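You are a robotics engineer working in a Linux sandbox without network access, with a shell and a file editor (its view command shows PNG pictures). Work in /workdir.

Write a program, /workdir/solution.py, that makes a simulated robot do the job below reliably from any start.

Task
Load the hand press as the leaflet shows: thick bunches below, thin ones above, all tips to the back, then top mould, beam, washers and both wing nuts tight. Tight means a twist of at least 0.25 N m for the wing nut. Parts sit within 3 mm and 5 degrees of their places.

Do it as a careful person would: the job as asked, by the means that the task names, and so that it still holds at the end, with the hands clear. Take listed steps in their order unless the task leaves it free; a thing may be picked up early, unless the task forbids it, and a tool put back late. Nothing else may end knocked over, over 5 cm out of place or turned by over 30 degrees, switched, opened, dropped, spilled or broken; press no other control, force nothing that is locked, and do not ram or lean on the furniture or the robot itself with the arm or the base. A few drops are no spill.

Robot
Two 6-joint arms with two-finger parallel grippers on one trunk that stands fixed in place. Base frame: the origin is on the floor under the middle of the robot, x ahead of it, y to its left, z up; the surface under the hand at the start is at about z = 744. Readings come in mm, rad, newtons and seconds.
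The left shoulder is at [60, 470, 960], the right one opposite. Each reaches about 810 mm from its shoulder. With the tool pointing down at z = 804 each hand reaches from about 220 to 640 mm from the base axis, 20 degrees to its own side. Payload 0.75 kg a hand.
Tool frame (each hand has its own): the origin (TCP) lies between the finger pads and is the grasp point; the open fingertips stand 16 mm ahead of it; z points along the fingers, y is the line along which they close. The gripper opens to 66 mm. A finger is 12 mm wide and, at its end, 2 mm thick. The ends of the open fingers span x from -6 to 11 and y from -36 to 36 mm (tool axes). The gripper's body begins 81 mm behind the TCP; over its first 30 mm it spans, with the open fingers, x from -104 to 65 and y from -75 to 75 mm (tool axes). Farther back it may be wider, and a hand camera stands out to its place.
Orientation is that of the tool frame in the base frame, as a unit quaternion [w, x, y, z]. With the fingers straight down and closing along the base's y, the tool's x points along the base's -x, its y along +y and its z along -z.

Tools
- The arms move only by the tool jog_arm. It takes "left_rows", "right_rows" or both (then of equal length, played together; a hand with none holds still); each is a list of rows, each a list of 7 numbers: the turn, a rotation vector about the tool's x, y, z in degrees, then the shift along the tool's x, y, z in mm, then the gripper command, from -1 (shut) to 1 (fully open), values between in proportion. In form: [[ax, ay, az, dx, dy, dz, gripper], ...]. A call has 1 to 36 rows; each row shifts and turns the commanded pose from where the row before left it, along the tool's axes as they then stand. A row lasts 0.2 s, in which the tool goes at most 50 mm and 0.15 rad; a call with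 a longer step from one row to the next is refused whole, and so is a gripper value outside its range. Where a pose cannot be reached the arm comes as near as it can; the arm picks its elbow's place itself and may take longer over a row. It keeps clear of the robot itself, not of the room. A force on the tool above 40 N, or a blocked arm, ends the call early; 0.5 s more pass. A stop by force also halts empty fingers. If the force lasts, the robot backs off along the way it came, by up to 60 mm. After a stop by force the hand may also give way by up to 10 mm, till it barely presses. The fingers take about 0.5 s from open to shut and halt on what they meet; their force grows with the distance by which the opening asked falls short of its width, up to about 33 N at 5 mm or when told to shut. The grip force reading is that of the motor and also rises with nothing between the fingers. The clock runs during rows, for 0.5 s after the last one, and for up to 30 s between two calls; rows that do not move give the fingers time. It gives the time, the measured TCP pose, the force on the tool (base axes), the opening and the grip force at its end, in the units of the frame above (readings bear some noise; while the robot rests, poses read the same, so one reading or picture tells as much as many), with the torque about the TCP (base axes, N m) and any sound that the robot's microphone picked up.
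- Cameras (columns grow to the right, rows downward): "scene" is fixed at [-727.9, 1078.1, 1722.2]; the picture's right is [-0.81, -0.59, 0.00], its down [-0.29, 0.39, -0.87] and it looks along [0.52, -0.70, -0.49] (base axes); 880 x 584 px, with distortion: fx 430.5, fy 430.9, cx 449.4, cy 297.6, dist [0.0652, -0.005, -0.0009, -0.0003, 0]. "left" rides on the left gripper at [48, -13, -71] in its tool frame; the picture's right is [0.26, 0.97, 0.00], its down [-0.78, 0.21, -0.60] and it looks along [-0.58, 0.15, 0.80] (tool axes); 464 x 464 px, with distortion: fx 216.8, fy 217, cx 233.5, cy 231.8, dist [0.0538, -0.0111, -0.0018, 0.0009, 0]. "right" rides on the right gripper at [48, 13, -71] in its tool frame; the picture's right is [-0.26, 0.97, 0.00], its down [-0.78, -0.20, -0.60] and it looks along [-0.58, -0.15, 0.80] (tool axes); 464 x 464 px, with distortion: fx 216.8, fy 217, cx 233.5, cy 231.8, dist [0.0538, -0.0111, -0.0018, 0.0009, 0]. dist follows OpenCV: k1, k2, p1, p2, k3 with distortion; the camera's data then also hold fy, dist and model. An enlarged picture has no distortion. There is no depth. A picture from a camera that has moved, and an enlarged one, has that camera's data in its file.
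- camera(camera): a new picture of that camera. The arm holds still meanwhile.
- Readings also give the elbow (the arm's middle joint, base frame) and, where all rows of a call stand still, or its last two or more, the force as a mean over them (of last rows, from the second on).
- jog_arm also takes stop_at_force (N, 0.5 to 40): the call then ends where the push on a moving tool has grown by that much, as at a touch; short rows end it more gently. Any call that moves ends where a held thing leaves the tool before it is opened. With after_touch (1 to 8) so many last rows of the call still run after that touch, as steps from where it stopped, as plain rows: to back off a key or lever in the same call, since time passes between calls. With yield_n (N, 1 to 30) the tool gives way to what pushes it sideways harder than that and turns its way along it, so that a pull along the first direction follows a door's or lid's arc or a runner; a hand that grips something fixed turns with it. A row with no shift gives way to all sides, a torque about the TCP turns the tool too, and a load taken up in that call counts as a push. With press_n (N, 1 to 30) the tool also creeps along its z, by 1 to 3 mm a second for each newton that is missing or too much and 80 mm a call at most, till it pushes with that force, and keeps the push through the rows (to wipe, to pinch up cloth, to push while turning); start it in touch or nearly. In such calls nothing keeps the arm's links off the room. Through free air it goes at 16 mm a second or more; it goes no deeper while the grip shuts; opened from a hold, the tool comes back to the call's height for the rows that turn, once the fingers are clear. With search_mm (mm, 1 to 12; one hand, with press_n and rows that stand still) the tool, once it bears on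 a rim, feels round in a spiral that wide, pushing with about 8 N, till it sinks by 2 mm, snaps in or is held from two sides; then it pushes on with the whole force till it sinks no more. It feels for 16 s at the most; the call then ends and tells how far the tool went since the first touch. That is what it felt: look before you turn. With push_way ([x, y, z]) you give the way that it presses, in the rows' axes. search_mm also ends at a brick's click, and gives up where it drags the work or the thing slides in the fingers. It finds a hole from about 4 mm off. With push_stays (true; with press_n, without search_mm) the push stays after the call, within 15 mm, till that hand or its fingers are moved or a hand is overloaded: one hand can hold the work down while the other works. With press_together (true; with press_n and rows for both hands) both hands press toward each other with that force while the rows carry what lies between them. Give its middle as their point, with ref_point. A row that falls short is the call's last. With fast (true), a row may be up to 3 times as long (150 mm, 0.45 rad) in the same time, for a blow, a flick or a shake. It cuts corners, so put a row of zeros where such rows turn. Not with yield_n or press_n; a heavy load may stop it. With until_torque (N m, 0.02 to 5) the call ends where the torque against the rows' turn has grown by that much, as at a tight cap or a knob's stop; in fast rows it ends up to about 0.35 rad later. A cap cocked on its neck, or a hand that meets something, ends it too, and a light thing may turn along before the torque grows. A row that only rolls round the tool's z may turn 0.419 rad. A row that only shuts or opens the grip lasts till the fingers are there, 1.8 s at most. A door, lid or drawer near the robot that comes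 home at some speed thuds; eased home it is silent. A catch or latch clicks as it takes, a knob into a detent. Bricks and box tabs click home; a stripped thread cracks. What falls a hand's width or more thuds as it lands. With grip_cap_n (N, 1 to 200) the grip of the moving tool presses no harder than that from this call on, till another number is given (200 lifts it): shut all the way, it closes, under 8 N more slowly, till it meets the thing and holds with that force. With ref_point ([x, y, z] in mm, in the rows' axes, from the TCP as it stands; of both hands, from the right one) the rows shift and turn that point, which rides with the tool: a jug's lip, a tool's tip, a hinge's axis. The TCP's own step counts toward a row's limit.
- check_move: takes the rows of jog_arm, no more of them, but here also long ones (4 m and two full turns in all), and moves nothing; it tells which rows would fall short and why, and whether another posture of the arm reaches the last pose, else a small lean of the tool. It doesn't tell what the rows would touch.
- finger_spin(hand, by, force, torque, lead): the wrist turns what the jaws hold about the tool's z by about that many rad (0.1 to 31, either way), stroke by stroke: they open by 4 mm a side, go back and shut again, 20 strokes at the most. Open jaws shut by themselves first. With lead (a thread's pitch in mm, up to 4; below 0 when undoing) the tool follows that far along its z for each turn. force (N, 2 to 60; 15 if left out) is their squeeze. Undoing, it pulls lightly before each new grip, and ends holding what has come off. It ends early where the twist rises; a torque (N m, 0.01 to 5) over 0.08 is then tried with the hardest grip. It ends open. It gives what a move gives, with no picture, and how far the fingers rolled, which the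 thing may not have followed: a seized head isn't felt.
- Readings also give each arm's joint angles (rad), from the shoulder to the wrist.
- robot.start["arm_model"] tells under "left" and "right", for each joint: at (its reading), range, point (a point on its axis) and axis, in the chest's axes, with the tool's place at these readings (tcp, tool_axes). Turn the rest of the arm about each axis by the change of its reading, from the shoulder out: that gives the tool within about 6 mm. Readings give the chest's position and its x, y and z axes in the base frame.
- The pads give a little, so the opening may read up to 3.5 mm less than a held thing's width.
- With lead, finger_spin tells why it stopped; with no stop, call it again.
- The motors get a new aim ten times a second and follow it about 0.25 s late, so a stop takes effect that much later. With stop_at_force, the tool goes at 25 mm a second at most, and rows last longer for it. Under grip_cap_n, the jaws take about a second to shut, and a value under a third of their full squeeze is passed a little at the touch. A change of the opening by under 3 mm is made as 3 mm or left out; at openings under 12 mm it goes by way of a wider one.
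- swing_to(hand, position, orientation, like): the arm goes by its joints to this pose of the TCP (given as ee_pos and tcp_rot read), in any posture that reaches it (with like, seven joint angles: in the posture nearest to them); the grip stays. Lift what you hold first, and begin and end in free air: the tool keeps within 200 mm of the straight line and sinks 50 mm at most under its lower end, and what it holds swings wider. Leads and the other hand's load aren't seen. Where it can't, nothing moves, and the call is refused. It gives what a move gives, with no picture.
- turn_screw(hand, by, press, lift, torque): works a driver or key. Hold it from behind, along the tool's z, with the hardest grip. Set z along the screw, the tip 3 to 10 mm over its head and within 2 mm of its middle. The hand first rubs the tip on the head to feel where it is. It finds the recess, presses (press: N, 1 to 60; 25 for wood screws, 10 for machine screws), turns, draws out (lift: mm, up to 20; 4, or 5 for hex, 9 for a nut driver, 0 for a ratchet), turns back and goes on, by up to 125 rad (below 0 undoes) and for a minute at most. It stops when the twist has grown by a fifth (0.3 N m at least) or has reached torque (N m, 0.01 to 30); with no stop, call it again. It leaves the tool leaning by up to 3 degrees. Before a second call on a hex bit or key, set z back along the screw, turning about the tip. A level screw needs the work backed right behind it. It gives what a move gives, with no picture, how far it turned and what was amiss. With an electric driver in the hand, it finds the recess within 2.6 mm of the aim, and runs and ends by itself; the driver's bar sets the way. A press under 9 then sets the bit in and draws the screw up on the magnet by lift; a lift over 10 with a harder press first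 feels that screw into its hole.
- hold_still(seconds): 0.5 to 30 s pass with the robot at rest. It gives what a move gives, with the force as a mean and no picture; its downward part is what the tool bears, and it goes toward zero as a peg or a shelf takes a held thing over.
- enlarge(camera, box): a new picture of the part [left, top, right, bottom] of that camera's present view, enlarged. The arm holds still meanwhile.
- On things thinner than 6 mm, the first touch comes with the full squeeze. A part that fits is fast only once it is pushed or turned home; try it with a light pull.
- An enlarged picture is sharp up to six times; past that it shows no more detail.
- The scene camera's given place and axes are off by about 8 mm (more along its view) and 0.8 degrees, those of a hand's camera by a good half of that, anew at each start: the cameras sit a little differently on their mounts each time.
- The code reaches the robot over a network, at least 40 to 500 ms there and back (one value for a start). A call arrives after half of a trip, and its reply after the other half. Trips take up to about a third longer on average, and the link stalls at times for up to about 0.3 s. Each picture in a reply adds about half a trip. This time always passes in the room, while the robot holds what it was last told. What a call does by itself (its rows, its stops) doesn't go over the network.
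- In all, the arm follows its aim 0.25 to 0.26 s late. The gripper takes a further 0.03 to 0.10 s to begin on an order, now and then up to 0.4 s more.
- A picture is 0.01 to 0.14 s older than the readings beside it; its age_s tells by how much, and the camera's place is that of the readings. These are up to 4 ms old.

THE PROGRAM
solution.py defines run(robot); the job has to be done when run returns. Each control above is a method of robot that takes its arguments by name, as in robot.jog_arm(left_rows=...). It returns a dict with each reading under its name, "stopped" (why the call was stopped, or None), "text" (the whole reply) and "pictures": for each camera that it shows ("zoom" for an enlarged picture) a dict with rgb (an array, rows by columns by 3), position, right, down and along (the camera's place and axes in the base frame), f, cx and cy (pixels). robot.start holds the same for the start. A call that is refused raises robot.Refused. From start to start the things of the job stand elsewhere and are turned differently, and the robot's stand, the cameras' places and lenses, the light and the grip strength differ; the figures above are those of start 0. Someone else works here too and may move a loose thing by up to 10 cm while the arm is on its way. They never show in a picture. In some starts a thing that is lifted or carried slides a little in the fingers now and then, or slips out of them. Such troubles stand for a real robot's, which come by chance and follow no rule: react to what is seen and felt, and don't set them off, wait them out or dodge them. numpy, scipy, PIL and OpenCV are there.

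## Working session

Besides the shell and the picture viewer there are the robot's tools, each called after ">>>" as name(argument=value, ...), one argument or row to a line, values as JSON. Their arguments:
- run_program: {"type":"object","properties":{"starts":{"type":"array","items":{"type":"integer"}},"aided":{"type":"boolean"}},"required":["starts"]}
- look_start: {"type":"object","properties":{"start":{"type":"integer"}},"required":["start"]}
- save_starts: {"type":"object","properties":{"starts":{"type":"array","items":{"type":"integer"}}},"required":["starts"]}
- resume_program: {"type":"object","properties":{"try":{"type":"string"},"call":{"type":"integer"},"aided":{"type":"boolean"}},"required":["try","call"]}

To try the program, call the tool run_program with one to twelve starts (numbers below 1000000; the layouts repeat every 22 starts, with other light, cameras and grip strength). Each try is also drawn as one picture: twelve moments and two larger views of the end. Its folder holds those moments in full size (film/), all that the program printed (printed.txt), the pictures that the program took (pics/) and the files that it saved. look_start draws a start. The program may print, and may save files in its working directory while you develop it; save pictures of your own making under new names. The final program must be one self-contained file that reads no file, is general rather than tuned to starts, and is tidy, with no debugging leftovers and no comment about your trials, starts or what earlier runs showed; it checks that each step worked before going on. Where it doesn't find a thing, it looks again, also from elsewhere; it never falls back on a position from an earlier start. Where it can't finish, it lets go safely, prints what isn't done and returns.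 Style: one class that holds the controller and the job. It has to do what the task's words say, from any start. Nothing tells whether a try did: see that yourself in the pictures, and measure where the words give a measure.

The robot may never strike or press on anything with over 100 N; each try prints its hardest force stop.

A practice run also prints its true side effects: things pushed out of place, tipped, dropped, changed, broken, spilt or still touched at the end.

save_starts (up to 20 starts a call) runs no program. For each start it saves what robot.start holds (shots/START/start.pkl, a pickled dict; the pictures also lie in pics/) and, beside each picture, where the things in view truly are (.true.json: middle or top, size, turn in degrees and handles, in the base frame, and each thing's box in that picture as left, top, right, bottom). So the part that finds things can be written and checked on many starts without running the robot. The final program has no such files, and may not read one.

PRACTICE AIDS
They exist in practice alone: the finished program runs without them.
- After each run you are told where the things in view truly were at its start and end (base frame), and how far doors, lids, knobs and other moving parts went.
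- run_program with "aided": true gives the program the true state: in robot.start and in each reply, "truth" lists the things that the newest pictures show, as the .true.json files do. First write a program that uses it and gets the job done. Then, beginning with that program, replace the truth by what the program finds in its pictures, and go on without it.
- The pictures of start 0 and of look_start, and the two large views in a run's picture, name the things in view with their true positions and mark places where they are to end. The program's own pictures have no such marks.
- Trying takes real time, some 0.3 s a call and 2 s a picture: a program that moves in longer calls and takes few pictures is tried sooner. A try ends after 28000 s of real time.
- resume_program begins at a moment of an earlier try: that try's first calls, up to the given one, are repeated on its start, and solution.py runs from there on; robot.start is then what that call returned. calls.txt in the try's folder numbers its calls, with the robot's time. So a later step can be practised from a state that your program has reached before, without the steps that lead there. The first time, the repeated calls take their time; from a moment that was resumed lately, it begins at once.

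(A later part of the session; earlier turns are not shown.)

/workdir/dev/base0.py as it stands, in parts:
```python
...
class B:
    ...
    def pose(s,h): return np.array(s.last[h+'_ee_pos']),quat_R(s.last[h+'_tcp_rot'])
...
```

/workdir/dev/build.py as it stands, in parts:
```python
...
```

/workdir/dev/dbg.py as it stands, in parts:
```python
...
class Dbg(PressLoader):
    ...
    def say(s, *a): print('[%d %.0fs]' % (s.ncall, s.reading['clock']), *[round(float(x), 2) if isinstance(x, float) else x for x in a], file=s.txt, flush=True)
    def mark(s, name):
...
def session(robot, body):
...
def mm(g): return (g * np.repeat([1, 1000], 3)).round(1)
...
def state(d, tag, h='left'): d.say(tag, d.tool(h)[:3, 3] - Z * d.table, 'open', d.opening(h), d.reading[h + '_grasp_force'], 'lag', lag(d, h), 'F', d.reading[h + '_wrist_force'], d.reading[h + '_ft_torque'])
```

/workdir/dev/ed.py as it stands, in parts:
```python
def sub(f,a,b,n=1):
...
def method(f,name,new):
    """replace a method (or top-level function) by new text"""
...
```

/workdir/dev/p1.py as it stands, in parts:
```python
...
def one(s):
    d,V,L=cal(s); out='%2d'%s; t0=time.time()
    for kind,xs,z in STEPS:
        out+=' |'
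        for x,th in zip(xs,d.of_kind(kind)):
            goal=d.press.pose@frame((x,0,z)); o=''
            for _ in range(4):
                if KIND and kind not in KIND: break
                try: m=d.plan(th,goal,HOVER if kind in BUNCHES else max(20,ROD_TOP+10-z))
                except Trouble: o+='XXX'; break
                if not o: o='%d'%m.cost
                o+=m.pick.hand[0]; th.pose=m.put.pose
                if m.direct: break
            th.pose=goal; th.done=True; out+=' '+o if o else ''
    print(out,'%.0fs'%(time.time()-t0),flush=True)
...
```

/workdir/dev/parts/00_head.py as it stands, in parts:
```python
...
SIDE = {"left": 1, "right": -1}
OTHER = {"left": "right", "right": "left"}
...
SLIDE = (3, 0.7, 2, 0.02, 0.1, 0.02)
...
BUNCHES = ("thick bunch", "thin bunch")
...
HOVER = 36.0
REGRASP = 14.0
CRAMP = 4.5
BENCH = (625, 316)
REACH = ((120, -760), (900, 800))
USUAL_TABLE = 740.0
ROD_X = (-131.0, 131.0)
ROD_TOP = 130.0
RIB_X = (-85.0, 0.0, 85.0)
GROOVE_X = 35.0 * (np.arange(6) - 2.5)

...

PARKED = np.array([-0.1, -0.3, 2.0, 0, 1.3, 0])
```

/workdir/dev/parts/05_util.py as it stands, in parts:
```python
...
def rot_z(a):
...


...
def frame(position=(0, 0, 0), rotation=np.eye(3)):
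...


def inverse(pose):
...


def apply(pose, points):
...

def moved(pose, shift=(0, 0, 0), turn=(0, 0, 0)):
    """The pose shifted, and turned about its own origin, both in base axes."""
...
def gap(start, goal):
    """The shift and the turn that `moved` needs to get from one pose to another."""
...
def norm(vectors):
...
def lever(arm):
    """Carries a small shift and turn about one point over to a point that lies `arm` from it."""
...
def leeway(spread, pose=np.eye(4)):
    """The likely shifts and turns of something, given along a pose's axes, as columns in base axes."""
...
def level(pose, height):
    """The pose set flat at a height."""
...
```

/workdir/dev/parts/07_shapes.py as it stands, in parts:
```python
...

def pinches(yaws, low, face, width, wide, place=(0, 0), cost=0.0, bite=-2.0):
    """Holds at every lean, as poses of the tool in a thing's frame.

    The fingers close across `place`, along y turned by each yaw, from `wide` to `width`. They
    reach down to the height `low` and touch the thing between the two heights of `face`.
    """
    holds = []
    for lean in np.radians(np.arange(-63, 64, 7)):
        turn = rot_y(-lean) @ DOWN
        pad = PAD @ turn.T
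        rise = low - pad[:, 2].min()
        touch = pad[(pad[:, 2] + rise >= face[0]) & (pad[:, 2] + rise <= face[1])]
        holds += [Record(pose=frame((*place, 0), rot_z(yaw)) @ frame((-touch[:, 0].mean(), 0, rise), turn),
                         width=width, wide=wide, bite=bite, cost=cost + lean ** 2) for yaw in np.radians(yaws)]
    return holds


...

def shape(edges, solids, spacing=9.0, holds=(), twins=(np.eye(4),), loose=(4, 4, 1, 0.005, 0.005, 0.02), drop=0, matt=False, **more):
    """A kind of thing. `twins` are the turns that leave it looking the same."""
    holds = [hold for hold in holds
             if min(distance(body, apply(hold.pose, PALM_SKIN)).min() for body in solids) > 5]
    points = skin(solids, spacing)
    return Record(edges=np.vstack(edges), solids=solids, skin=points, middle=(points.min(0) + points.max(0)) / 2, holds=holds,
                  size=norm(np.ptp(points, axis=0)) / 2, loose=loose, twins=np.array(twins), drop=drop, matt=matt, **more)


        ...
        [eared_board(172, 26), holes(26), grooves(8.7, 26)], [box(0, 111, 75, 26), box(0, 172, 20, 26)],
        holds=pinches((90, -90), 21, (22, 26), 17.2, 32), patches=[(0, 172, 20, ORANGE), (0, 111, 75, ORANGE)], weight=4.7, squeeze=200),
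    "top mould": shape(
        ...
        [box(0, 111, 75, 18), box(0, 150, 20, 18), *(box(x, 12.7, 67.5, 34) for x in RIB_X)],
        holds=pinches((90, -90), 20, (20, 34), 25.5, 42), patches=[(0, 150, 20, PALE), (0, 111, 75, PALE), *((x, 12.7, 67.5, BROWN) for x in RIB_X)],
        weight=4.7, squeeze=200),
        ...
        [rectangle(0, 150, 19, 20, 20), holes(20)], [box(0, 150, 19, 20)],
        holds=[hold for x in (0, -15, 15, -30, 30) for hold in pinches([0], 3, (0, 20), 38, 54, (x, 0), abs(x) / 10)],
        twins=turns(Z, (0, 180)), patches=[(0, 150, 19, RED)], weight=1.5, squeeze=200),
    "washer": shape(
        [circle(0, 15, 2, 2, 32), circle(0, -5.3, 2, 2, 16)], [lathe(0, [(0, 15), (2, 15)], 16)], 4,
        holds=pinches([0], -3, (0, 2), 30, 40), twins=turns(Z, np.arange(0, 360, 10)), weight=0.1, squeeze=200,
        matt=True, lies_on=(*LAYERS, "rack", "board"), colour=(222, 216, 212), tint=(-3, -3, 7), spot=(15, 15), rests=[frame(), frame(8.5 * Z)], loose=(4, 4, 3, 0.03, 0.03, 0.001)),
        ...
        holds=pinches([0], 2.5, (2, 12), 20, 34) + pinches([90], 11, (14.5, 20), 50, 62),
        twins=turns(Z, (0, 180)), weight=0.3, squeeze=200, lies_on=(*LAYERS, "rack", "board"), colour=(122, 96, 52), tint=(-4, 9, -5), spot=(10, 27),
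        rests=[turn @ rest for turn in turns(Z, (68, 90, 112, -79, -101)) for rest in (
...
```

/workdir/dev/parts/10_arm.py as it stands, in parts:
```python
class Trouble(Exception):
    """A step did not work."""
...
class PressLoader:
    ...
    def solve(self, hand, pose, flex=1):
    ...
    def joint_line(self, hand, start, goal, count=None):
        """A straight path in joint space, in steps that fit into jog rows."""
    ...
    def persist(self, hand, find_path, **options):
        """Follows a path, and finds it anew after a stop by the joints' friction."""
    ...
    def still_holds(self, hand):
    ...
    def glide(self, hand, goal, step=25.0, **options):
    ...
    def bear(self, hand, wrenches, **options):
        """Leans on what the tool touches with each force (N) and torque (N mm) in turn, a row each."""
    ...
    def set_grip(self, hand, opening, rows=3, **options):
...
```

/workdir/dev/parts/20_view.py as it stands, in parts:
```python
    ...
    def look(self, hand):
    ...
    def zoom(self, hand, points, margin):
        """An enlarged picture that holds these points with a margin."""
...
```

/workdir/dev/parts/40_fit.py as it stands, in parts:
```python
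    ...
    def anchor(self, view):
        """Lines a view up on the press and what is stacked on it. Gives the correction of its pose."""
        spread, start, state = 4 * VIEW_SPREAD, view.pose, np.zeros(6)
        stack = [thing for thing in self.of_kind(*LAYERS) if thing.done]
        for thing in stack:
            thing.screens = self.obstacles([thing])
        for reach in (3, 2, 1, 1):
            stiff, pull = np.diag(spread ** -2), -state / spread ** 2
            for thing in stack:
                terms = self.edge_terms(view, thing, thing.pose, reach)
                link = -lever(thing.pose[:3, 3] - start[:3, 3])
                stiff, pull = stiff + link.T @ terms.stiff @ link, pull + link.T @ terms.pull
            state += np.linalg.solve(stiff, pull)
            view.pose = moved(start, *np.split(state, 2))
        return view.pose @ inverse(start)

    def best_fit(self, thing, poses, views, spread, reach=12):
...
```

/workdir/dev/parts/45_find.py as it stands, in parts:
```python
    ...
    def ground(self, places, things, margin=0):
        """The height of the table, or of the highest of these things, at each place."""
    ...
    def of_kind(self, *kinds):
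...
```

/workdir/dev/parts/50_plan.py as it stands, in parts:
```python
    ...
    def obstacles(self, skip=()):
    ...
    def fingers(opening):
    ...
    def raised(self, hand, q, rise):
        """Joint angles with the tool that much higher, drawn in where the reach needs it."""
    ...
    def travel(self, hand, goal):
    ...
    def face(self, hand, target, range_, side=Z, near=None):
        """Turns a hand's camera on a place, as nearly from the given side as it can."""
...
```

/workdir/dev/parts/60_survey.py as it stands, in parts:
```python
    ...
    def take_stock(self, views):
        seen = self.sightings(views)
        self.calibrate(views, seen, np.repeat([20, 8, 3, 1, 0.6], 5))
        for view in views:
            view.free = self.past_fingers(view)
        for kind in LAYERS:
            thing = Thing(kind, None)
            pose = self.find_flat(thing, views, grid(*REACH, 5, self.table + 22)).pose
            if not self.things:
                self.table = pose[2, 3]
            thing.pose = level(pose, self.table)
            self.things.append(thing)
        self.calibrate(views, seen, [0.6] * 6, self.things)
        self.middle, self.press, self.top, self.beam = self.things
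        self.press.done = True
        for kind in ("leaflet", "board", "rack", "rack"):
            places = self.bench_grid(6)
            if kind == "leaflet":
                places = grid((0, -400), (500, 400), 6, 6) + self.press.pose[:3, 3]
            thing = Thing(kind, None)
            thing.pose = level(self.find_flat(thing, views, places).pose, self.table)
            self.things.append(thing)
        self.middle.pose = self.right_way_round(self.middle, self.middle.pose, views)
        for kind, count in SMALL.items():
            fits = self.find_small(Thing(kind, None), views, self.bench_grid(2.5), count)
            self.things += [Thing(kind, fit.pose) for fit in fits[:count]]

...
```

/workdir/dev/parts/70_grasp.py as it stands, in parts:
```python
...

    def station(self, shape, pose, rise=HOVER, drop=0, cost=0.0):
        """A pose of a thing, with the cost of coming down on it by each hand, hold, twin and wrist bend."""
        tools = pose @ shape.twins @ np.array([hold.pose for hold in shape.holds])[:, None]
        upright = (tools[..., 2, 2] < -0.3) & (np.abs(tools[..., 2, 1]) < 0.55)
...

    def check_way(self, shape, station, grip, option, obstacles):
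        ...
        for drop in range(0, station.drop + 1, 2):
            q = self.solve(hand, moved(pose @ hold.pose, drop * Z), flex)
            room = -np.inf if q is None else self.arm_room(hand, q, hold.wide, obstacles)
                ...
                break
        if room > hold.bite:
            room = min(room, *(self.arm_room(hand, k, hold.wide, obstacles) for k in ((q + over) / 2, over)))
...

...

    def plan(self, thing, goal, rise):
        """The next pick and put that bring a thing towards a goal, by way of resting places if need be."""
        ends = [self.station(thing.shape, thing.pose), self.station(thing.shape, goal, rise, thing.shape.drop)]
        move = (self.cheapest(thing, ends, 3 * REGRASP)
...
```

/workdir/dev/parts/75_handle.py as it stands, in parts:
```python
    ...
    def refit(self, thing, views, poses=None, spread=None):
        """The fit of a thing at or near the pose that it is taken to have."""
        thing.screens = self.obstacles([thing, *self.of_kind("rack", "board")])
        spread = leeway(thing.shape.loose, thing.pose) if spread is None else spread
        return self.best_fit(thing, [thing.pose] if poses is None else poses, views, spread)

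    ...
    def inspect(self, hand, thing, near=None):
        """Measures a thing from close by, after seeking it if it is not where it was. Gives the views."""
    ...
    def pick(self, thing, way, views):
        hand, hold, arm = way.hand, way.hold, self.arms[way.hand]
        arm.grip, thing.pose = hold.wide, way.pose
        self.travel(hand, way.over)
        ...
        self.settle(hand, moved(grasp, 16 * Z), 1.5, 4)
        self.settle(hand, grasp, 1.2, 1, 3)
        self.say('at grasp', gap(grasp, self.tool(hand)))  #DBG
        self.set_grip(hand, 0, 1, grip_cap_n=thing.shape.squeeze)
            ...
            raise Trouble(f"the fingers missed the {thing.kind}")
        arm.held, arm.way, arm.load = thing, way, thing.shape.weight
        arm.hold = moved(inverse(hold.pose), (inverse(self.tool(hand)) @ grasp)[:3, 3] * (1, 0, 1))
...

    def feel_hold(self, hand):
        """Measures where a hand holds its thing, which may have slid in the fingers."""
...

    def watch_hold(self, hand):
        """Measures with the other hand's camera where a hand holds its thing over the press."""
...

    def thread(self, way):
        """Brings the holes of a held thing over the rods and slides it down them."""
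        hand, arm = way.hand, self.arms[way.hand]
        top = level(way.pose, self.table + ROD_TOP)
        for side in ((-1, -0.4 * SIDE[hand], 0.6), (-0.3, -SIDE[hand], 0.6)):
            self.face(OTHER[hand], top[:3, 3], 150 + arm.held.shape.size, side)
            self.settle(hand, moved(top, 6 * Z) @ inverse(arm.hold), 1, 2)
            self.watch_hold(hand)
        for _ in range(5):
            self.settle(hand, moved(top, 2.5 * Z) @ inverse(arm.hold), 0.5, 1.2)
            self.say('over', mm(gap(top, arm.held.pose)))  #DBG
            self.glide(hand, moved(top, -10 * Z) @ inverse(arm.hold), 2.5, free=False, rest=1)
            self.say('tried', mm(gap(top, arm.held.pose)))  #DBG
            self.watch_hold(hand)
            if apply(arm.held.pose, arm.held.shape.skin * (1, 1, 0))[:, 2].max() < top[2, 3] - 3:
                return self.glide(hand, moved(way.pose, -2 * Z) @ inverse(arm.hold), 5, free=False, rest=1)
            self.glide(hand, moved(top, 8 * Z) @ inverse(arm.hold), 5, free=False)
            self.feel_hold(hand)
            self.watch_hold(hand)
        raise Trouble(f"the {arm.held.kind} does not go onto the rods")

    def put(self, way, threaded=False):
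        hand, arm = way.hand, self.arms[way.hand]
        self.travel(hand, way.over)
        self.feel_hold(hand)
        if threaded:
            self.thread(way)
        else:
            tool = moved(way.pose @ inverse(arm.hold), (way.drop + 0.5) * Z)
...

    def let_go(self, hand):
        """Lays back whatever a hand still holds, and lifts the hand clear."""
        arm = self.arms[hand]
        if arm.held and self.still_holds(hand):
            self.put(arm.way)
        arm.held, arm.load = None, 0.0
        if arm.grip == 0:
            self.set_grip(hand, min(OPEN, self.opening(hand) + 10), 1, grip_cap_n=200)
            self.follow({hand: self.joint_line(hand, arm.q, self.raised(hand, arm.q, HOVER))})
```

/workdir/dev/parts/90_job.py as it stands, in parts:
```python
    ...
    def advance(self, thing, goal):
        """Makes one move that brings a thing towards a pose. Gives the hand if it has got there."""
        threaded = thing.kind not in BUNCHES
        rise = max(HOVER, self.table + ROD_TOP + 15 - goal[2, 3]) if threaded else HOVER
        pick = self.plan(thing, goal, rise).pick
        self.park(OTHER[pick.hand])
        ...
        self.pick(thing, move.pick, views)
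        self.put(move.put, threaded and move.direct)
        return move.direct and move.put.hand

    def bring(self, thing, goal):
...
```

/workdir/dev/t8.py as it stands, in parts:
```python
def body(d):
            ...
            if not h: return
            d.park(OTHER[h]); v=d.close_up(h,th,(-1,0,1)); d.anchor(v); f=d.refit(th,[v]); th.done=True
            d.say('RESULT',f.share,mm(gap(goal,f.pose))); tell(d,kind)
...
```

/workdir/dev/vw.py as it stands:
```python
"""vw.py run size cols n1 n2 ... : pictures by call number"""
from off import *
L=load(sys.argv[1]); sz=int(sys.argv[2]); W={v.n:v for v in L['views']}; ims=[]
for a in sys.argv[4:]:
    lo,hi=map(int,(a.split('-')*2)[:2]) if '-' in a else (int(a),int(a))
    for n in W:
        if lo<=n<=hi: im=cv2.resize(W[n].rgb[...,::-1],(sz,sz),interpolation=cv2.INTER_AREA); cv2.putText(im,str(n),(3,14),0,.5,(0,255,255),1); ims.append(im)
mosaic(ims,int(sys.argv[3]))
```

```bash
cd /workdir/dev
python3 - <<'E'
from ed import *
sub('07','cost=0.0, bite=-2.0):','cost=0.0, sink=0.0, most=63):')
sub('07','np.arange(-63, 64, 7)','np.arange(-most, most + 1, 7)')
sub('07','bite=bite,','sink=sink,')
sub('07','''between the two heights of `face`.
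''','''between the two heights of `face`. Their
    last `sink` mm go into a hollow or press on the ground.
''')
sub('07','holds=pinches((90, -90), 21, (22, 26), 17.2, 32),','holds=[hold for x in (0, -35, 35) for hold in pinches((90, -90), 21, (22, 26), 17.2, 32, (x, 0), abs(x), 7)],')
sub('07','holds=pinches((90, -90), 20, (20, 34), 25.5, 42),','''holds=[hold for x, y in ((0, 0), (0, -25), (0, 25), (-85, 0), (85, 0))
               for hold in pinches((90, -90), 21, (21, 34), 25.5, 42, (x, y), abs(x) / 4 + abs(y) / 8)],''')
sub('07','for x in (0, -15, 15, -30, 30) for hold in pinches([0], 3, (0, 20), 38, 54, (x, 0), abs(x) / 10)','for x in range(-100, 101, 25) for hold in pinches([0], 4, (0, 20), 38, 54, (x, 0), (x / 40) ** 2)')
sub('07','holds=pinches([0], -3, (0, 2), 30, 40),','holds=pinches([0], -3, (-1, 2), 29, 40, sink=4, most=49),')
sub('70','''            q = self.solve(hand, moved(pose @ hold.pose, drop * Z), flex)''','''            q = self.solve(hand, moved(pose @ hold.pose, (drop + hold.sink) * Z), flex)''')
sub('70','hold.bite','-BITE',0); sub('70','room - -BITE','room + BITE')
sub('00','CRAMP = 4.5\n','CRAMP = 4.5\nBITE = 2.0\n'); sub('00','ROD_TOP = 130.0\n','ROD_TOP = 130.0\nROD_STEP = 104.0\n')
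sub('70','def station(self, shape, pose, rise=HOVER, drop=0, cost=0.0):','''def on_rods(self, shape, pose):
        """Whether a thing at this pose has a rod in or under its hole."""
        return any(norm(np.abs(apply(inverse(self.press.pose) @ pose, hole)[:2]) - (ROD_X[1], 0)) < 5 for hole in shape.holes)

    def station(self, shape, pose, drop=0, cost=0.0):''')
sub('70','''        tools = pose @ shape.twins''','''        rise = max(HOVER, self.on_rods(shape, pose) * (self.table + ROD_TOP + 15 - pose[2, 3]))
        tools = pose @ shape.twins''')
sub('70','def plan(self, thing, goal, rise):','def plan(self, thing, goal):'); sub('70','goal, rise, thing.shape.drop','goal, thing.shape.drop')
sub('07','drop=0, matt=False, **more','drop=0, matt=False, holes=(), **more'); sub('07','drop=drop, matt=matt,','drop=drop, matt=matt, holes=np.outer(holes, X),')
sub('07','weight=4.7','holes=ROD_X, weight=4.7',2); sub('07','weight=1.5','holes=ROD_X, weight=1.5'); sub('07','weight=0.1','holes=[0], weight=0.1'); sub('07','weight=0.3','holes=[0], weight=0.3')
method('10','settle','''
    def settle(self, hand, goal, across=1.0, height=1.5, tries=5):
        """Brings the tool to a pose and corrects it till it is that near."""
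        held = self.arms[hand].held
        for _ in range(tries):
            miss = gap(self.tool(hand), goal)
            if max(norm(miss[:2]), norm(miss[3:]) * (0.7 * held.shape.size if held else 40)) < across and abs(miss[2]) < height:
                return
            self.glide(hand, goal, 12, rest=1)
''')
sub('75','''        self.settle(hand, grasp, 1.2, 1, 3)
''','''        self.settle(hand, moved(grasp, hold.sink * Z), 1.2, 1, 3)
        if hold.sink:
            self.glide(hand, grasp, 3, free=False)
''')
method('75','feel_hold','''
    def feel_hold(self, hand, *watchers):
        """Measures where a hand holds its thing, which may have slid in the fingers."""
        arm, thing = self.arms[hand], self.arms[hand].held
        views = [self.zoom(eye, apply(thing.pose, thing.shape.skin), 18) for eye in (hand, *watchers)]
        if not self.still_holds(hand):
            raise Trouble(f"the {thing.kind} has slipped out")
        tool = self.tool(hand)
        fit = self.refit(thing, views, spread=lever(thing.pose[:3, 3] - tool[:3, 3]) @ leeway(SLIDE, tool))
        self.say('hold', fit.share, fit.met, mm(gap(arm.hold, inverse(tool) @ fit.pose)), mm(np.sqrt(np.diag(fit.doubt))))  #DBG
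        thing.pose, arm.hold = fit.pose, inverse(tool) @ fit.pose
''')
method('75','watch_hold','''
    def lower(self, way, height, step=5.0):
        """Takes a held thing to a height on its rods, and tells whether it has got down there."""
        arm = self.arms[way.hand]
        self.glide(way.hand, level(way.pose, self.table + height) @ inverse(arm.hold), step, free=False, rest=1)
        self.say('lower', height, mm(gap(level(way.pose, self.table), arm.held.pose)), self.reading[way.hand + '_wrist_force'])  #DBG
        return arm.held.pose[2, 3] < self.table + height + 4.5
''')
method('75','thread','''
    def thread(self, way):
        """Brings the holes of a held thing over the rods and slides it down them."""
        hand, arm, thing = way.hand, self.arms[way.hand], self.arms[way.hand].held
        top, watchers = level(way.pose, self.table + ROD_TOP), []
        for attempt in range(6):
            self.settle(hand, moved(top, 10 * Z) @ inverse(arm.hold), 1.5, 4)
            if attempt or thing is self.beam:
                if not watchers:
                    self.face(OTHER[hand], top[:3, 3], 170 + thing.shape.size, (-1, -0.4 * SIDE[hand], 0.7))
                watchers = [OTHER[hand]]
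                self.feel_hold(hand, *watchers)
            aside = rot_z(2.1 * attempt) @ X * 1.5 * (attempt > 1)
            self.settle(hand, moved(top, aside + 3 * Z) @ inverse(arm.hold), 0.7, 1.8)
            self.say('over', mm(gap(top, thing.pose)))  #DBG
            if self.lower(way, ROD_TOP - 9, 3):
                break
        else:
            raise Trouble(f"the {thing.kind} does not go onto the rods")
        if way.pose[2, 3] < self.table + ROD_STEP:
            self.lower(way, ROD_STEP + 5)
            for attempt in range(5):
                if self.lower(way, ROD_STEP - 8.5, 3):
                    break
                self.bear(hand, SHAKE * (1 + attempt / 4))
                self.say('shaken', mm(gap(level(way.pose, self.table), thing.pose)))  #DBG
            self.lower(way, way.pose[2, 3] - self.table - 2)
''')
sub('00','PARKED =','''# Forces and torques, a row each, that shake a part over the step below the rods' threads.
SHAKE = (np.sin(np.outer(np.linspace(0, 2 * np.pi, 36), (3, 2, 0, 0, 0, 4))) * (4, 4, 0, 0, 0, 350)
         - (0, 0, 3, 0, 0, 0))

PARKED =''')
sub('75','def put(self, way, threaded=False):','def put(self, way):'); sub('75','        if threaded:\n','        if self.on_rods(arm.held.shape, way.pose):\n')
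sub('75','''        thing.screens = self.obstacles([thing, *self.of_kind("rack", "board")])
''','''        for view in views:
            self.anchor(view)
        thing.screens = self.obstacles([thing, *self.of_kind("rack", "board")])
''')
sub('40',''' Gives the correction of its pose."""''','"""'); sub('40','''        return view.pose @ inverse(start)
''','')
method('75','let_go','''
    def let_go(self, hand):
        """Lays back whatever a hand still holds, unless it is on the rods, and lifts the hand clear."""
        arm, thing = self.arms[hand], self.arms[hand].held
        if thing:
            caught = self.on_rods(thing.shape, thing.pose) and thing.pose[2, 3] < self.table + ROD_TOP
            if self.still_holds(hand) and not caught:
                return self.put(arm.way)
            arm.held, arm.load = None, 0.0
        if arm.grip == 0:
            self.set_grip(hand, arm.way.hold.wide, 1, grip_cap_n=200)
            self.persist(hand, lambda: self.joint_line(hand, arm.q, self.raised(hand, arm.q, HOVER)))
''')
sub('75','arm.grip, thing.pose = hold.wide, way.pose','arm.way, arm.grip, thing.pose = way, hold.wide, way.pose'); sub('75','arm.held, arm.way, arm.load = thing, way, thing','arm.held, arm.load = thing, thing')
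sub('90','''        threaded = thing.kind not in BUNCHES
        rise = max(HOVER, self.table + ROD_TOP + 15 - goal[2, 3]) if threaded else HOVER
''',''); sub('90','goal, rise)','goal)',2); sub('90','move.put, threaded and move.direct','move.put')
sub('p1.py',',HOVER if kind in BUNCHES else max(20,ROD_TOP+10-z)','')
sub('t8.py',"d.anchor(v); f=d.refit(th,[v]); th.done=True","f=d.refit(th,[v]); goal=th.pose; th.pose=f.pose; th.done=True")
E
K="middle mould top mould beam washer wing nut" python3 p1.py | sort -n
```

```text
 0 | | 15l | | 30ll | 17l | 16l 19l | 16l 42lr 0s
 1 | | 16l | | 32ll | 20l | 16l 30l | 15l 32lr 0s
 2 | | 15l | | 68l | 17l | 16l 22l | 16l 33lr 0s
 3 | | 17l | | 33ll | 38lr | 17l 33lr | 15l 30lr 1s
 4 | | 16l | | 16l | 16l | 16l 18l | XXX 24l 0s
 5 | | 15l | | 77ll | 26l | 16l 18l | 15l 18l 0s
 6 | | 14l | | 14l | 15l | 16l 17l | 18l 17l 0s
 7 | | 14l | | 59l | 15l | 16l 17l | 15l 17l 0s
 8 | | 90r | | 70lrr | 42lr | 17l 33lr | 16l 35lr 1s
 9 | | 14l | | 14l | 15l | 16l 17l | 16l 17l 0s
10 | | 14l | | 58l | 16l | 16l 17l | 16l 17l 0s
11 | | 15l | | 16l | 16l | 16l 19l | 14l 30lr 0s
12 | | 18l | | 19l | XXX | 17l 34lr | 15l 33lr 0s
13 | | 14l | | 32l | 15l | 16l 17l | 15l 17l 0s
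14 | | 14l | | 15l | 15l | 16l 17l | 15l 15l 0s
15 | | 14l | | 14l | 15l | 16l 17l | 18l 17l 0s
16 | | 16r | | 30lr | 17l | 16l 33lr | 14l XXX 0s
17 | | 15l | | 17l | 23l | 16l 20l | 14l 35lr 0s
18 | | 22l | | 45ll | 37l | 17l 34lr | 15l 30lr 0s
19 | | 17l | | 16l | 21l | 16l 33lr | XXX 30lr 0s
```

```bash
cd /workdir/dev; python3 build.py t8.py
```

```text
(no output)
```

>>> run_program(
  starts=[0,9,3,18],
  aided=true,
)

```text
start 0: the program ran to its end; ended at 427 s after 174 calls; force stops 0; side effects: none; picture: runs/022_start0/film.png
truly, at the start (base frame, mm): middle mould middle [436.0, 110.0, 757.0], turned -85.0 degrees; top mould middle [639.0, 539.0, 761.0], turned 154.0 degrees; press beam middle [425.0, 524.0, 754.0], turned -84.0 degrees; thick bunch middle [613.0, -118.0, 762.0], turned 4.0 degrees; thick bunch middle [616.0, -154.0, 762.0], turned 4.0 degrees; thick bunch middle [517.0, -421.0, 754.0], turned -53.0 degrees; thick bunch middle [631.0, -416.0, 754.0], turned -88.0 degrees; thick bunch middle [708.0, -216.0, 759.0], turned -28.0 degrees; thick bunch middle [734.0, -312.0, 758.0], turned 2.0 degrees; thin bunch middle [643.0, -55.0, 752.0], turned 3.0 degrees; thin bunch middle [436.0, -166.0, 760.0], turned 4.0 degrees; thin bunch middle [332.0, -258.0, 752.0], turned -92.0 degrees; thin bunch middle [441.0, -238.0, 760.0], turned -176.0 degrees; thin bunch middle [390.0, -428.0, 752.0], turned -83.0 degrees; thin bunch middle [445.0, -310.0, 760.0], turned 4.0 degrees; press washer middle [358.0, 411.0, 761.0], turned -86.0 degrees
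truly, at the end (base frame, mm): middle mould middle [606.0, 127.0, 793.0], turned -86.0 degrees; top mould middle [606.0, 128.0, 823.0], turned -86.0 degrees; press beam middle [607.0, 126.0, 850.0], turned 94.0 degrees; thick bunch middle [616.0, -154.0, 762.0], turned 4.0 degrees; thick bunch middle [517.0, -421.0, 754.0], turned -53.0 degrees; thick bunch middle [631.0, -416.0, 754.0], turned -88.0 degrees; thin bunch middle [643.0, -55.0, 752.0], turned 3.0 degrees; thin bunch middle [436.0, -166.0, 760.0], turned 4.0 degrees; thin bunch middle [332.0, -258.0, 752.0], turned -92.0 degrees; thin bunch middle [441.0, -238.0, 760.0], turned -176.0 degrees; thin bunch middle [390.0, -428.0, 752.0], turned -83.0 degrees; thin bunch middle [445.0, -310.0, 760.0], turned 4.0 degrees; press washer middle [598.0, 257.0, 861.0], turned 108.0 degrees; press washer middle [615.0, -4.0, 861.0], turned -173.0 degrees; wing nut middle [309.0, 492.0, 759.0], turned -156.0 degrees; wing nut middle [291.0, 406.0, 756.0], turned -83.0 degrees

start 9: the program ran to its end; ended at 297 s after 153 calls; force stops 0; side effects: none; picture: runs/022_start9/film.png
truly, at the start (base frame, mm): middle mould middle [291.0, 47.0, 745.0], turned -86.0 degrees; top mould middle [555.0, 501.0, 749.0], turned -76.0 degrees; press beam middle [350.0, 441.0, 742.0], turned -89.0 degrees; thick bunch middle [693.0, -247.0, 742.0], turned 96.0 degrees; thick bunch middle [472.0, -128.0, 742.0], turned 19.0 degrees; thick bunch middle [558.0, -461.0, 742.0], turned 17.0 degrees; thick bunch middle [492.0, -294.0, 750.0], turned 4.0 degrees; thick bunch middle [495.0, -330.0, 750.0], turned 4.0 degrees; thick bunch middle [497.0, -366.0, 750.0], turned -176.0 degrees; thin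 bunch middle [337.0, -147.0, 740.0], turned 4.0 degrees; thin bunch middle [329.0, -233.0, 748.0], turned 3.0 degrees; thin bunch middle [331.0, -269.0, 748.0], turned 3.0 degrees; thin bunch middle [333.0, -305.0, 748.0], turned -177.0 degrees; thin bunch middle [335.0, -340.0, 748.0], turned 3.0 degrees; thin bunch middle [313.0, -498.0, 740.0], turned 176.0 degrees; press washer middle [283.0, 336.0, 750.0], turned -84.0 degrees
truly, at the end (base frame, mm): middle mould middle [479.0, 59.0, 781.0], turned -86.0 degrees; top mould middle [479.0, 59.0, 811.0], turned -86.0 degrees; press beam middle [481.0, 58.0, 838.0], turned 94.0 degrees; thick bunch middle [693.0, -247.0, 742.0], turned 96.0 degrees; thick bunch middle [472.0, -128.0, 742.0], turned 19.0 degrees; thick bunch middle [558.0, -461.0, 742.0], turned 17.0 degrees; thick bunch middle [492.0, -294.0, 750.0], turned 4.0 degrees; thick bunch middle [495.0, -330.0, 750.0], turned 4.0 degrees; thick bunch middle [497.0, -366.0, 750.0], turned -176.0 degrees; thin bunch middle [337.0, -147.0, 740.0], turned 4.0 degrees; thin bunch middle [329.0, -233.0, 748.0], turned 3.0 degrees; thin bunch middle [331.0, -269.0, 748.0], turned 3.0 degrees; thin bunch middle [333.0, -305.0, 748.0], turned -177.0 degrees; thin bunch middle [335.0, -340.0, 748.0], turned 3.0 degrees; thin bunch middle [313.0, -498.0, 740.0], turned 176.0 degrees; press washer middle [488.0, -72.0, 850.0], turned 59.0 degrees

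start 3: the program ran to its end; ended at 1684 s after 673 calls; force stops 1, the hardest at 41 N; side effects: none; picture: runs/022_start3/film.png
truly, at the start (base frame, mm): middle mould middle [388.0, 60.0, 759.0], turned -102.0 degrees; top mould middle [631.0, 360.0, 763.0], turned 82.0 degrees; press beam middle [510.0, 431.0, 756.0], turned -106.0 degrees; thick bunch middle [579.0, -242.0, 764.0], turned 177.0 degrees; thick bunch middle [500.0, -268.0, 764.0], turned -13.0 degrees; thick bunch middle [528.0, -521.0, 756.0], turned 20.0 degrees; thick bunch middle [484.0, -339.0, 764.0], turned -13.0 degrees; thick bunch middle [311.0, -469.0, 756.0], turned -25.0 degrees; thick bunch middle [469.0, -409.0, 764.0], turned 167.0 degrees; thin bunch middle [337.0, -184.0, 762.0], turned 172.0 degrees; thin bunch middle [229.0, -179.0, 754.0], turned 87.0 degrees; thin bunch middle [327.0, -255.0, 762.0], turned -8.0 degrees; thin bunch middle [535.0, -187.0, 754.0], turned -12.0 degrees; thin bunch middle [317.0, -326.0, 762.0], turned -8.0 degrees; thin bunch middle [192.0, -338.0, 754.0], turned -97.0 degrees; press washer middle [411.0, 346.0, 763.0], turned -103.0 degrees
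truly, at the end (base frame, mm): middle mould middle [570.0, 4.0, 795.0], turned -103.0 degrees; top mould middle [571.0, 4.0, 825.0], turned -103.0 degrees; press beam middle [570.0, 4.0, 852.0], turned 77.0 degrees; thick bunch middle [579.0, -242.0, 764.0], turned 177.0 degrees; thick bunch middle [500.0, -268.0, 764.0], turned -13.0 degrees; thick bunch middle [528.0, -521.0, 756.0], turned 20.0 degrees; thick bunch middle [484.0, -339.0, 764.0], turned -13.0 degrees; thick bunch middle [311.0, -469.0, 756.0], turned -25.0 degrees; thick bunch middle [469.0, -409.0, 764.0], turned 167.0 degrees; thin bunch middle [337.0, -184.0, 762.0], turned 172.0 degrees; thin bunch middle [229.0, -179.0, 754.0], turned 87.0 degrees; thin bunch middle [327.0, -255.0, 762.0], turned -8.0 degrees; thin bunch middle [535.0, -187.0, 754.0], turned -12.0 degrees; thin bunch middle [317.0, -326.0, 762.0], turned -8.0 degrees; thin bunch middle [192.0, -338.0, 754.0], turned -97.0 degrees; press washer middle [551.0, 149.0, 772.0], turned 160.0 degrees

start 18: the program ran to its end; ended at 447 s after 200 calls; force stops 1, the hardest at 40 N; side effects: none; picture: runs/022_start18/film.png
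truly, at the start (base frame, mm): middle mould middle [430.0, 39.0, 756.0], turned -92.0 degrees; top mould middle [651.0, 472.0, 760.0], turned 94.0 degrees; press beam middle [517.0, 408.0, 753.0], turned -89.0 degrees; thick bunch middle [604.0, -210.0, 761.0], turned -2.0 degrees; thick bunch middle [671.0, -170.0, 753.0], turned -2.0 degrees; thick bunch middle [602.0, -282.0, 761.0], turned 178.0 degrees; thick bunch middle [743.0, -455.0, 753.0], turned -44.0 degrees; thick bunch middle [600.0, -354.0, 761.0], turned -2.0 degrees; thick bunch middle [599.0, -390.0, 761.0], turned 178.0 degrees; thin bunch middle [424.0, -205.0, 759.0], turned 178.0 degrees; thin bunch middle [423.0, -241.0, 759.0], turned -2.0 degrees; thin bunch middle [439.0, -162.0, 751.0], turned 172.0 degrees; thin bunch middle [421.0, -313.0, 759.0], turned 178.0 degrees; thin bunch middle [447.0, -488.0, 751.0], turned -53.0 degrees; thin bunch middle [330.0, -451.0, 751.0], turned -99.0 degrees; press washer middle [415.0, 382.0, 760.0], turned -91.0 degrees
truly, at the end (base frame, mm): middle mould middle [621.0, 34.0, 792.0], turned -92.0 degrees; top mould middle [621.0, 34.0, 822.0], turned -92.0 degrees; press beam middle [621.0, 33.0, 849.0], turned -91.0 degrees; thick bunch middle [604.0, -210.0, 761.0], turned -2.0 degrees; thick bunch middle [671.0, -170.0, 753.0], turned -2.0 degrees; thick bunch middle [602.0, -282.0, 761.0], turned 178.0 degrees; thick bunch middle [743.0, -455.0, 753.0], turned -44.0 degrees; thick bunch middle [600.0, -354.0, 761.0], turned -2.0 degrees; thick bunch middle [599.0, -390.0, 761.0], turned 178.0 degrees; thin bunch middle [424.0, -205.0, 759.0], turned 178.0 degrees; thin bunch middle [423.0, -241.0, 759.0], turned -2.0 degrees; thin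 bunch middle [439.0, -162.0, 751.0], turned 172.0 degrees; thin bunch middle [421.0, -313.0, 759.0], turned 178.0 degrees; thin bunch middle [447.0, -488.0, 751.0], turned -53.0 degrees; thin bunch middle [330.0, -451.0, 751.0], turned -99.0 degrees; press washer middle [616.0, -97.0, 860.0], turned -72.0 degrees
```

```bash
cd /workdir/dev; for s in 0 9 3 18; do echo == $s; W=90 ./lg 022_start$s 'TROUBLE|STOP|RESULT|lower (121|95)|shaken|Error'; done
```

```text
== 0
[51] lower 121.0 [-0.1 0.6 121.8 1.3 -1 2] [1.7, -2.3, 1.5]
[53] lower 95.5 [-0.5 0.3 95.8 -1.4 -0.3 -1.9] [2.8, -1.5, 1.5]
[58] RESULT 0.98 [-1 0.8 1.4 -0.3 -1.8 1.2]
[94] lower 121.0 [-0.2 0.9 122.9 3.5 -6.7 -2.3] [-8.1, 7.8, -1.4]
[96] lower 95.5 [-0.1 0.7 96.9 6.9 -1.9 -1.1] [3.1, -2.4, 1.1]
[101] RESULT 0.92 [-1.1 0.8 1.5 -0.1 -3.5 0.8]
[124] lower 121.0 [-0.3 0.4 122.3 -2.7 0.8 -0.7] [-22.5, 7.9, -0.7]
[126] lower 95.5 [-0.2 0 99.8 -7.5 1 -0.2] [4.6, -1.4, 5.5]
[132] RESULT 0.9 [-0.5 -0.6 0.8 -0.4 -1 0.7]
[147] lower 121.0 [0.2 -0.2 122.3 -3.2 -4.3 -2.1] [3.0, -1.1, 4.6]
[151] RESULT 0.82 [0.3 0.1 1 -10.4 42.3 -0.2]
[170] lower 121.0 [-0.2 -0.1 123.1 -6.5 -1.2 -2.7] [-4.9, 4.4, 4.8]
[174] RESULT 0.73 [0.3 0.6 1.2 -8.4 14.5 -0]
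== 9
[51] lower 121.0 [-1.4 0 120.1 -0.4 -3.4 -2.5] [0.6, -0.6, 1.2]
[53] lower 95.5 [-1.1 -0.1 93.5 2.9 -2.1 -3.2] [0.5, -0.1, 1.0]
[58] RESULT 0.99 [-0.9 0.8 1.2 1 -0.9 -0]
[79] lower 121.0 [-0.5 0.3 119.5 5.9 -1.1 2.8] [1.5, -0.6, 0.6]
[81] lower 95.5 [-1 0.3 96.8 4.3 -5.2 0.5] [-0.3, 0.9, 0.4]
[86] RESULT 1.0 [-1 0.7 1.3 1.4 -1.8 0.9]
[104] lower 121.0 [-0.1 0.5 122.6 -2.7 -3.3 2.8] [0.2, -0.2, 2.9]
[106] lower 95.5 [0.3 -0.2 97 -8.1 -4.1 3.3] [1.6, -1.1, 5.0]
[112] RESULT 0.96 [1.2 -1.6 0.9 5.7 2.1 5.8]
[127] lower 121.0 [0.5 -1.8 122.7 -7.1 -3.8 -2.5] [-0.7, -0.4, 9.3]
[131] RESULT 0.74 [1 -0.7 1.3 1 1 0]
[149] lower 121.0 [-0.5 -0.1 121.1 -4.9 3.6 -0.8] [-3.4, 3.3, 4.4]
[153] RESULT 0.85 [-0.4 -0.5 1.5 1.4 -13.1 -0.8]
== 3
[50] lower 121.0 [0.2 0.1 122.6 -4.7 0.9 5] [2.2, -2.8, 1.0]
[52] lower 95.5 [-0.4 0 93.3 -0.1 3.4 1.5] [3.9, -5.3, -0.4]
[57] RESULT 0.95 [-0.4 0.6 0.5 0.2 -0.6 0.1]
[91] lower 121.0 [-0.6 -1.2 119.8 -6.1 2.8 -4.3] [2.8, -4.3, 0.4]
[93] lower 95.5 [1.1 -1.8 103.5 -3.5 -7.2 -7.2] [-1.7, 0.5, 5.1]
[94] shaken [-3.3 1.7 87.6 12.8 16 -9]
[95] lower 95.5 [-2.8 0.7 89.6 8.8 13.4 -7.7] [5.1, -6.8, -17.0]
[100] RESULT 0.93 [0.4 0.2 0.4 -1.1 -2.9 -2.9]
[111] STOPPED stopped in row 1 (left hand): the held thing left the tool
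[111] TROUBLE stopped in row 1 (left hand): the held thing left the tool
[156] lower 121.0 [-0.2 -1.1 120.1 -1.8 3.1 -8.2] [-13.9, -9.0, 0.1]
[158] lower 95.5 [0.5 -0.1 97.5 0.6 1.3 -3.2] [3.6, 1.4, 3.2]
[164] RESULT 0.97 [0.3 -0.2 -0.2 1.4 1 -0.2]
[182] lower 121.0 [2.1 -0.9 131.4 -7.9 -12.8 4.3] [10.3, -6.2, 14.2]
[192] lower 121.0 [2.8 -0.3 129.5 -5.3 -18.8 -1.9] [6.7, -3.7, 10.4]
[198] lower 121.0 [1.5 -3.1 127.5 -5.6 -14.8 -7] [1.9, -2.4, 8.3]
[206] lower 121.0 [2.2 1.2 126.5 -2.4 -7 -1.9] [4.7, -3.6, 9.3]
[211] STOPPED stopped in row 2 (left hand):  at 41 N
[211] TROUBLE stopped in row 2 (left hand):  at 41 N
[328] TROUBLE the washer is nowhere to be seen
[443] TROUBLE the washer is nowhere to be seen
[558] TROUBLE the washer is nowhere to be seen
[673] TROUBLE the washer is nowhere to be seen
== 18
[48] lower 121.0 [-0.5 -1.3 121.2 -2 -3 -2.8] [0.1, -1.3, 1.8]
[50] lower 95.5 [-0.9 -0.6 93.8 -0.9 3.4 0.9] [-1.0, 1.0, 0.1]
[56] RESULT 0.96 [1 0.1 0.4 0.1 0.5 0.1]
[99] lower 121.0 [0.1 -1.2 122.4 -2 2 -1.9] [-0.5, -0.2, 1.2]
[101] lower 95.5 [1.6 -1.1 102.6 -2.1 -5.7 -1.2] [-1.4, -1.1, 4.3]
[102] shaken [-1.6 0.6 86.6 15 13.4 -6.3]
[103] STOPPED stopped in row 15 (left hand):  at 40 N
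[104] lower 95.5 [-1.9 1.5 82.9 12.1 11.6 -3.5] [15.3, -16.0, -5.7]
[110] RESULT 0.98 [1 -0.6 0.5 -0.8 -1.3 -0.2]
[131] lower 121.0 [0.6 -0.3 121.3 -8.1 5 4.9] [-10.0, 3.7, 4.1]
[133] lower 95.5 [1.8 0 109.9 -19 -6.4 -0.1] [-25.0, 10.2, 11.0]
[134] shaken [-1.2 -0.1 97.1 -13.6 1.2 -6.6]
[135] lower 95.5 [0.8 -0.3 96.3 -7.5 -5.5 2.4] [25.9, -7.1, -0.9]
[142] RESULT 0.97 [0.9 -1 0.1 0.5 1.1 3.4]
[158] lower 121.0 [0.6 -0.7 123.8 -7.4 -5.2 2.1] [3.2, -2.5, 5.2]
[162] RESULT 0.74 [0.5 0.3 0.8 -9 31.7 0]
[196] lower 121.0 [0.1 -0.4 120.4 -6.4 -0.3 0.3] [-1.5, -0.8, 3.5]
[200] RESULT 0.83 [-0.3 -0.5 0.8 7.5 -2.9 -0]
```

```bash
cd /workdir/dev; cat > lr <<'E'
#!/bin/bash
/workdir/dev/lg $1 | awk -F'[][]' "\$2>=$2 && \$2<=$3"
E
chmod +x lr; ./lr 022_start3 105 112;  ./lr 022_start3 166 218; python3 vw.py 022_start3 300 6 166-218
```

```text
[105] hover 1.0 55 [1.29 3.37 0.61] [-13.65 0.13]
[108] at grasp [-0.1 0.02 -0.37 0 0 0]
[109] shut 37.4 23.0
[111] STOPPED stopped in row 1 (left hand): the held thing left the tool
[111] TROUBLE stopped in row 1 (left hand): the held thing left the tool
[168] inspect washer 1.0 32 [0.09 0.4 0.53]
[168] plan left 17.1 True
[170] hover 1.0 26 [-0.03 -0.07 0.63] [-26.14 -1.13]
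[173] at grasp [-0.05 -0.49 -0.43 0 0 0]
[174] shut 26.8 23.4
[177] hold 0.42 8 [-4.6 1.4 -0.7 -30.9 -179.6 29.7] [1.6 0.9 1.1 19.8 24.1 19.9]
[181] over [0.2 0.4 3 -0.2 -1.9 1.2]
[182] lower 121.0 [2.1 -0.9 131.4 -7.9 -12.8 4.3] [10.3, -6.2, 14.2]
[187] hold 0.26 5 [0.8 1.7 1.5 7.4 201.6 32.1] [1.5 0.9 1.4 20.5 26.7 20]
[191] over [-0.1 -0.4 2.8 -0.6 1.7 -1.8]
[192] lower 121.0 [2.8 -0.3 129.5 -5.3 -18.8 -1.9] [6.7, -3.7, 10.4]
[196] hold 0.2 4 [-1.4 0 -0.3 0.3 -0.3 0.1] [1.8 1 1.1 36.3 68.1 20.3]
[197] over [-0.2 -1.7 4.8 -0.5 -2 -1]
[198] lower 121.0 [1.5 -3.1 127.5 -5.6 -14.8 -7] [1.9, -2.4, 8.3]
[203] hold 0.21 4 [-1.6 -1 -0.3 -10 55.8 22.9] [1.8 1.1 1.1 24.9 52.4 20.2]
[205] over [1.5 0.4 3.5 0.4 0.3 2]
[206] ODD {'heard': 'thud'}
[206] lower 121.0 [2.2 1.2 126.5 -2.4 -7 -1.9] [4.7, -3.6, 9.3]
[211] STOPPED stopped in row 2 (left hand):  at 41 N
[211] TROUBLE stopped in row 2 (left hand):  at 41 N
[217] inspect washer 0.05 1 [-14.15 -8.6 -2.66]
```

View /tmp/m.png

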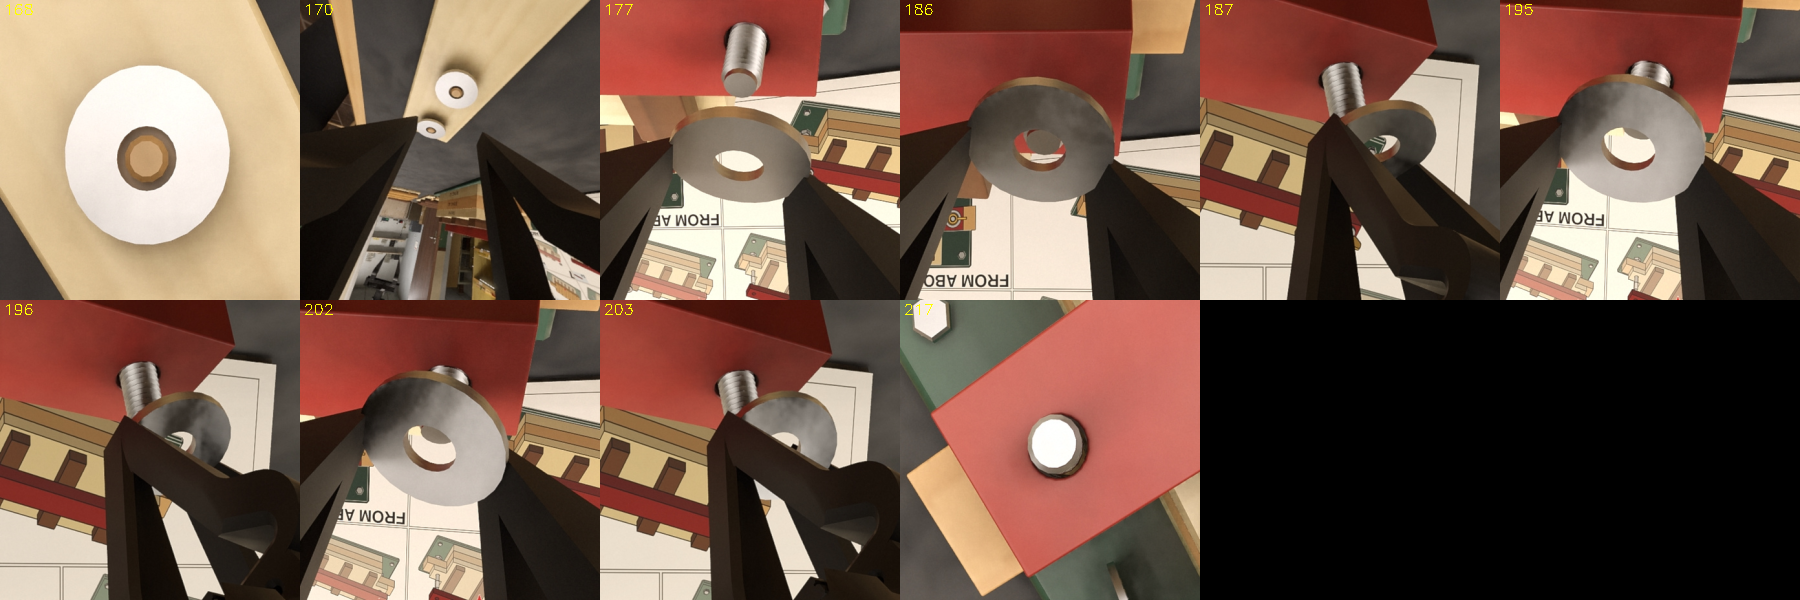

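```bash
cd /workdir/dev; cat > t10.py <<'E'
def about(c,a): return frame(c+1.5*a/2/np.pi*Z,rot_z(a))@frame(-c)
def nuts(d): d.look('left'); return [(t['centre'],t['yaw'],t['tilt']) for t in d.truth if 'nut' in t['name'] and t['centre'][2]>800]
def body(d):
    th=d.of_kind('washer')[1]; d.bring(th,d.press.pose@frame((131,0,116))); th.done=True; d.mark('stack')
    n=d.of_kind('wing nut')[0]; H=pinches([0],2.5,(2,12),19,34)[9]; n.shape.holds=[H]; A=d.arms['left']; h='left'
    top=apply(d.press.pose,(-131,0,130)); views=d.inspect(h,n); m=d.plan(n,frame(top,rot_z(1.0))); d.pick(n,m.pick,views); way=m.put
    d.travel(h,way.over); d.feel_hold(h); d.say(A.q); d.mark('nut over')
    for a0 in (0,-60,-120,-180):
        T=moved(way.pose,0*Z,np.radians(a0)*Z)@inverse(A.hold)
        d.settle(h,moved(T,3*Z),.7,1.5); d.glide(h,moved(T,-8*Z),3,free=False,rest=1); state(d,'down %d'%a0)
        for a in range(10,130,10):
            G=about(top,-np.radians(a))@T; d.glide(h,moved(G,-8*Z),3,free=False); z0=n.pose[2,3]-top[2]
            d.glide(h,moved(G,3*Z),3,free=False,rest=1); z1=n.pose[2,3]-top[2]; d.say('  turn',a,z0,z1)
            if z1-z0<2.5: break
            d.glide(h,moved(G,-8*Z),3,free=False,rest=1)
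        d.say(nuts(d))
        for b in (20,50,90):
            d.glide(h,moved(about(top,np.radians(b))@T,5*Z),3,free=False,rest=1); z=n.pose[2,3]-top[2]; d.say('  back',b,z)
            if z>2: break
        d.feel_hold(h)
def run(robot): session(robot,body)
E
python3 build.py t10.py 022_start9 washer131.0
```

```text
resume at call 131
```

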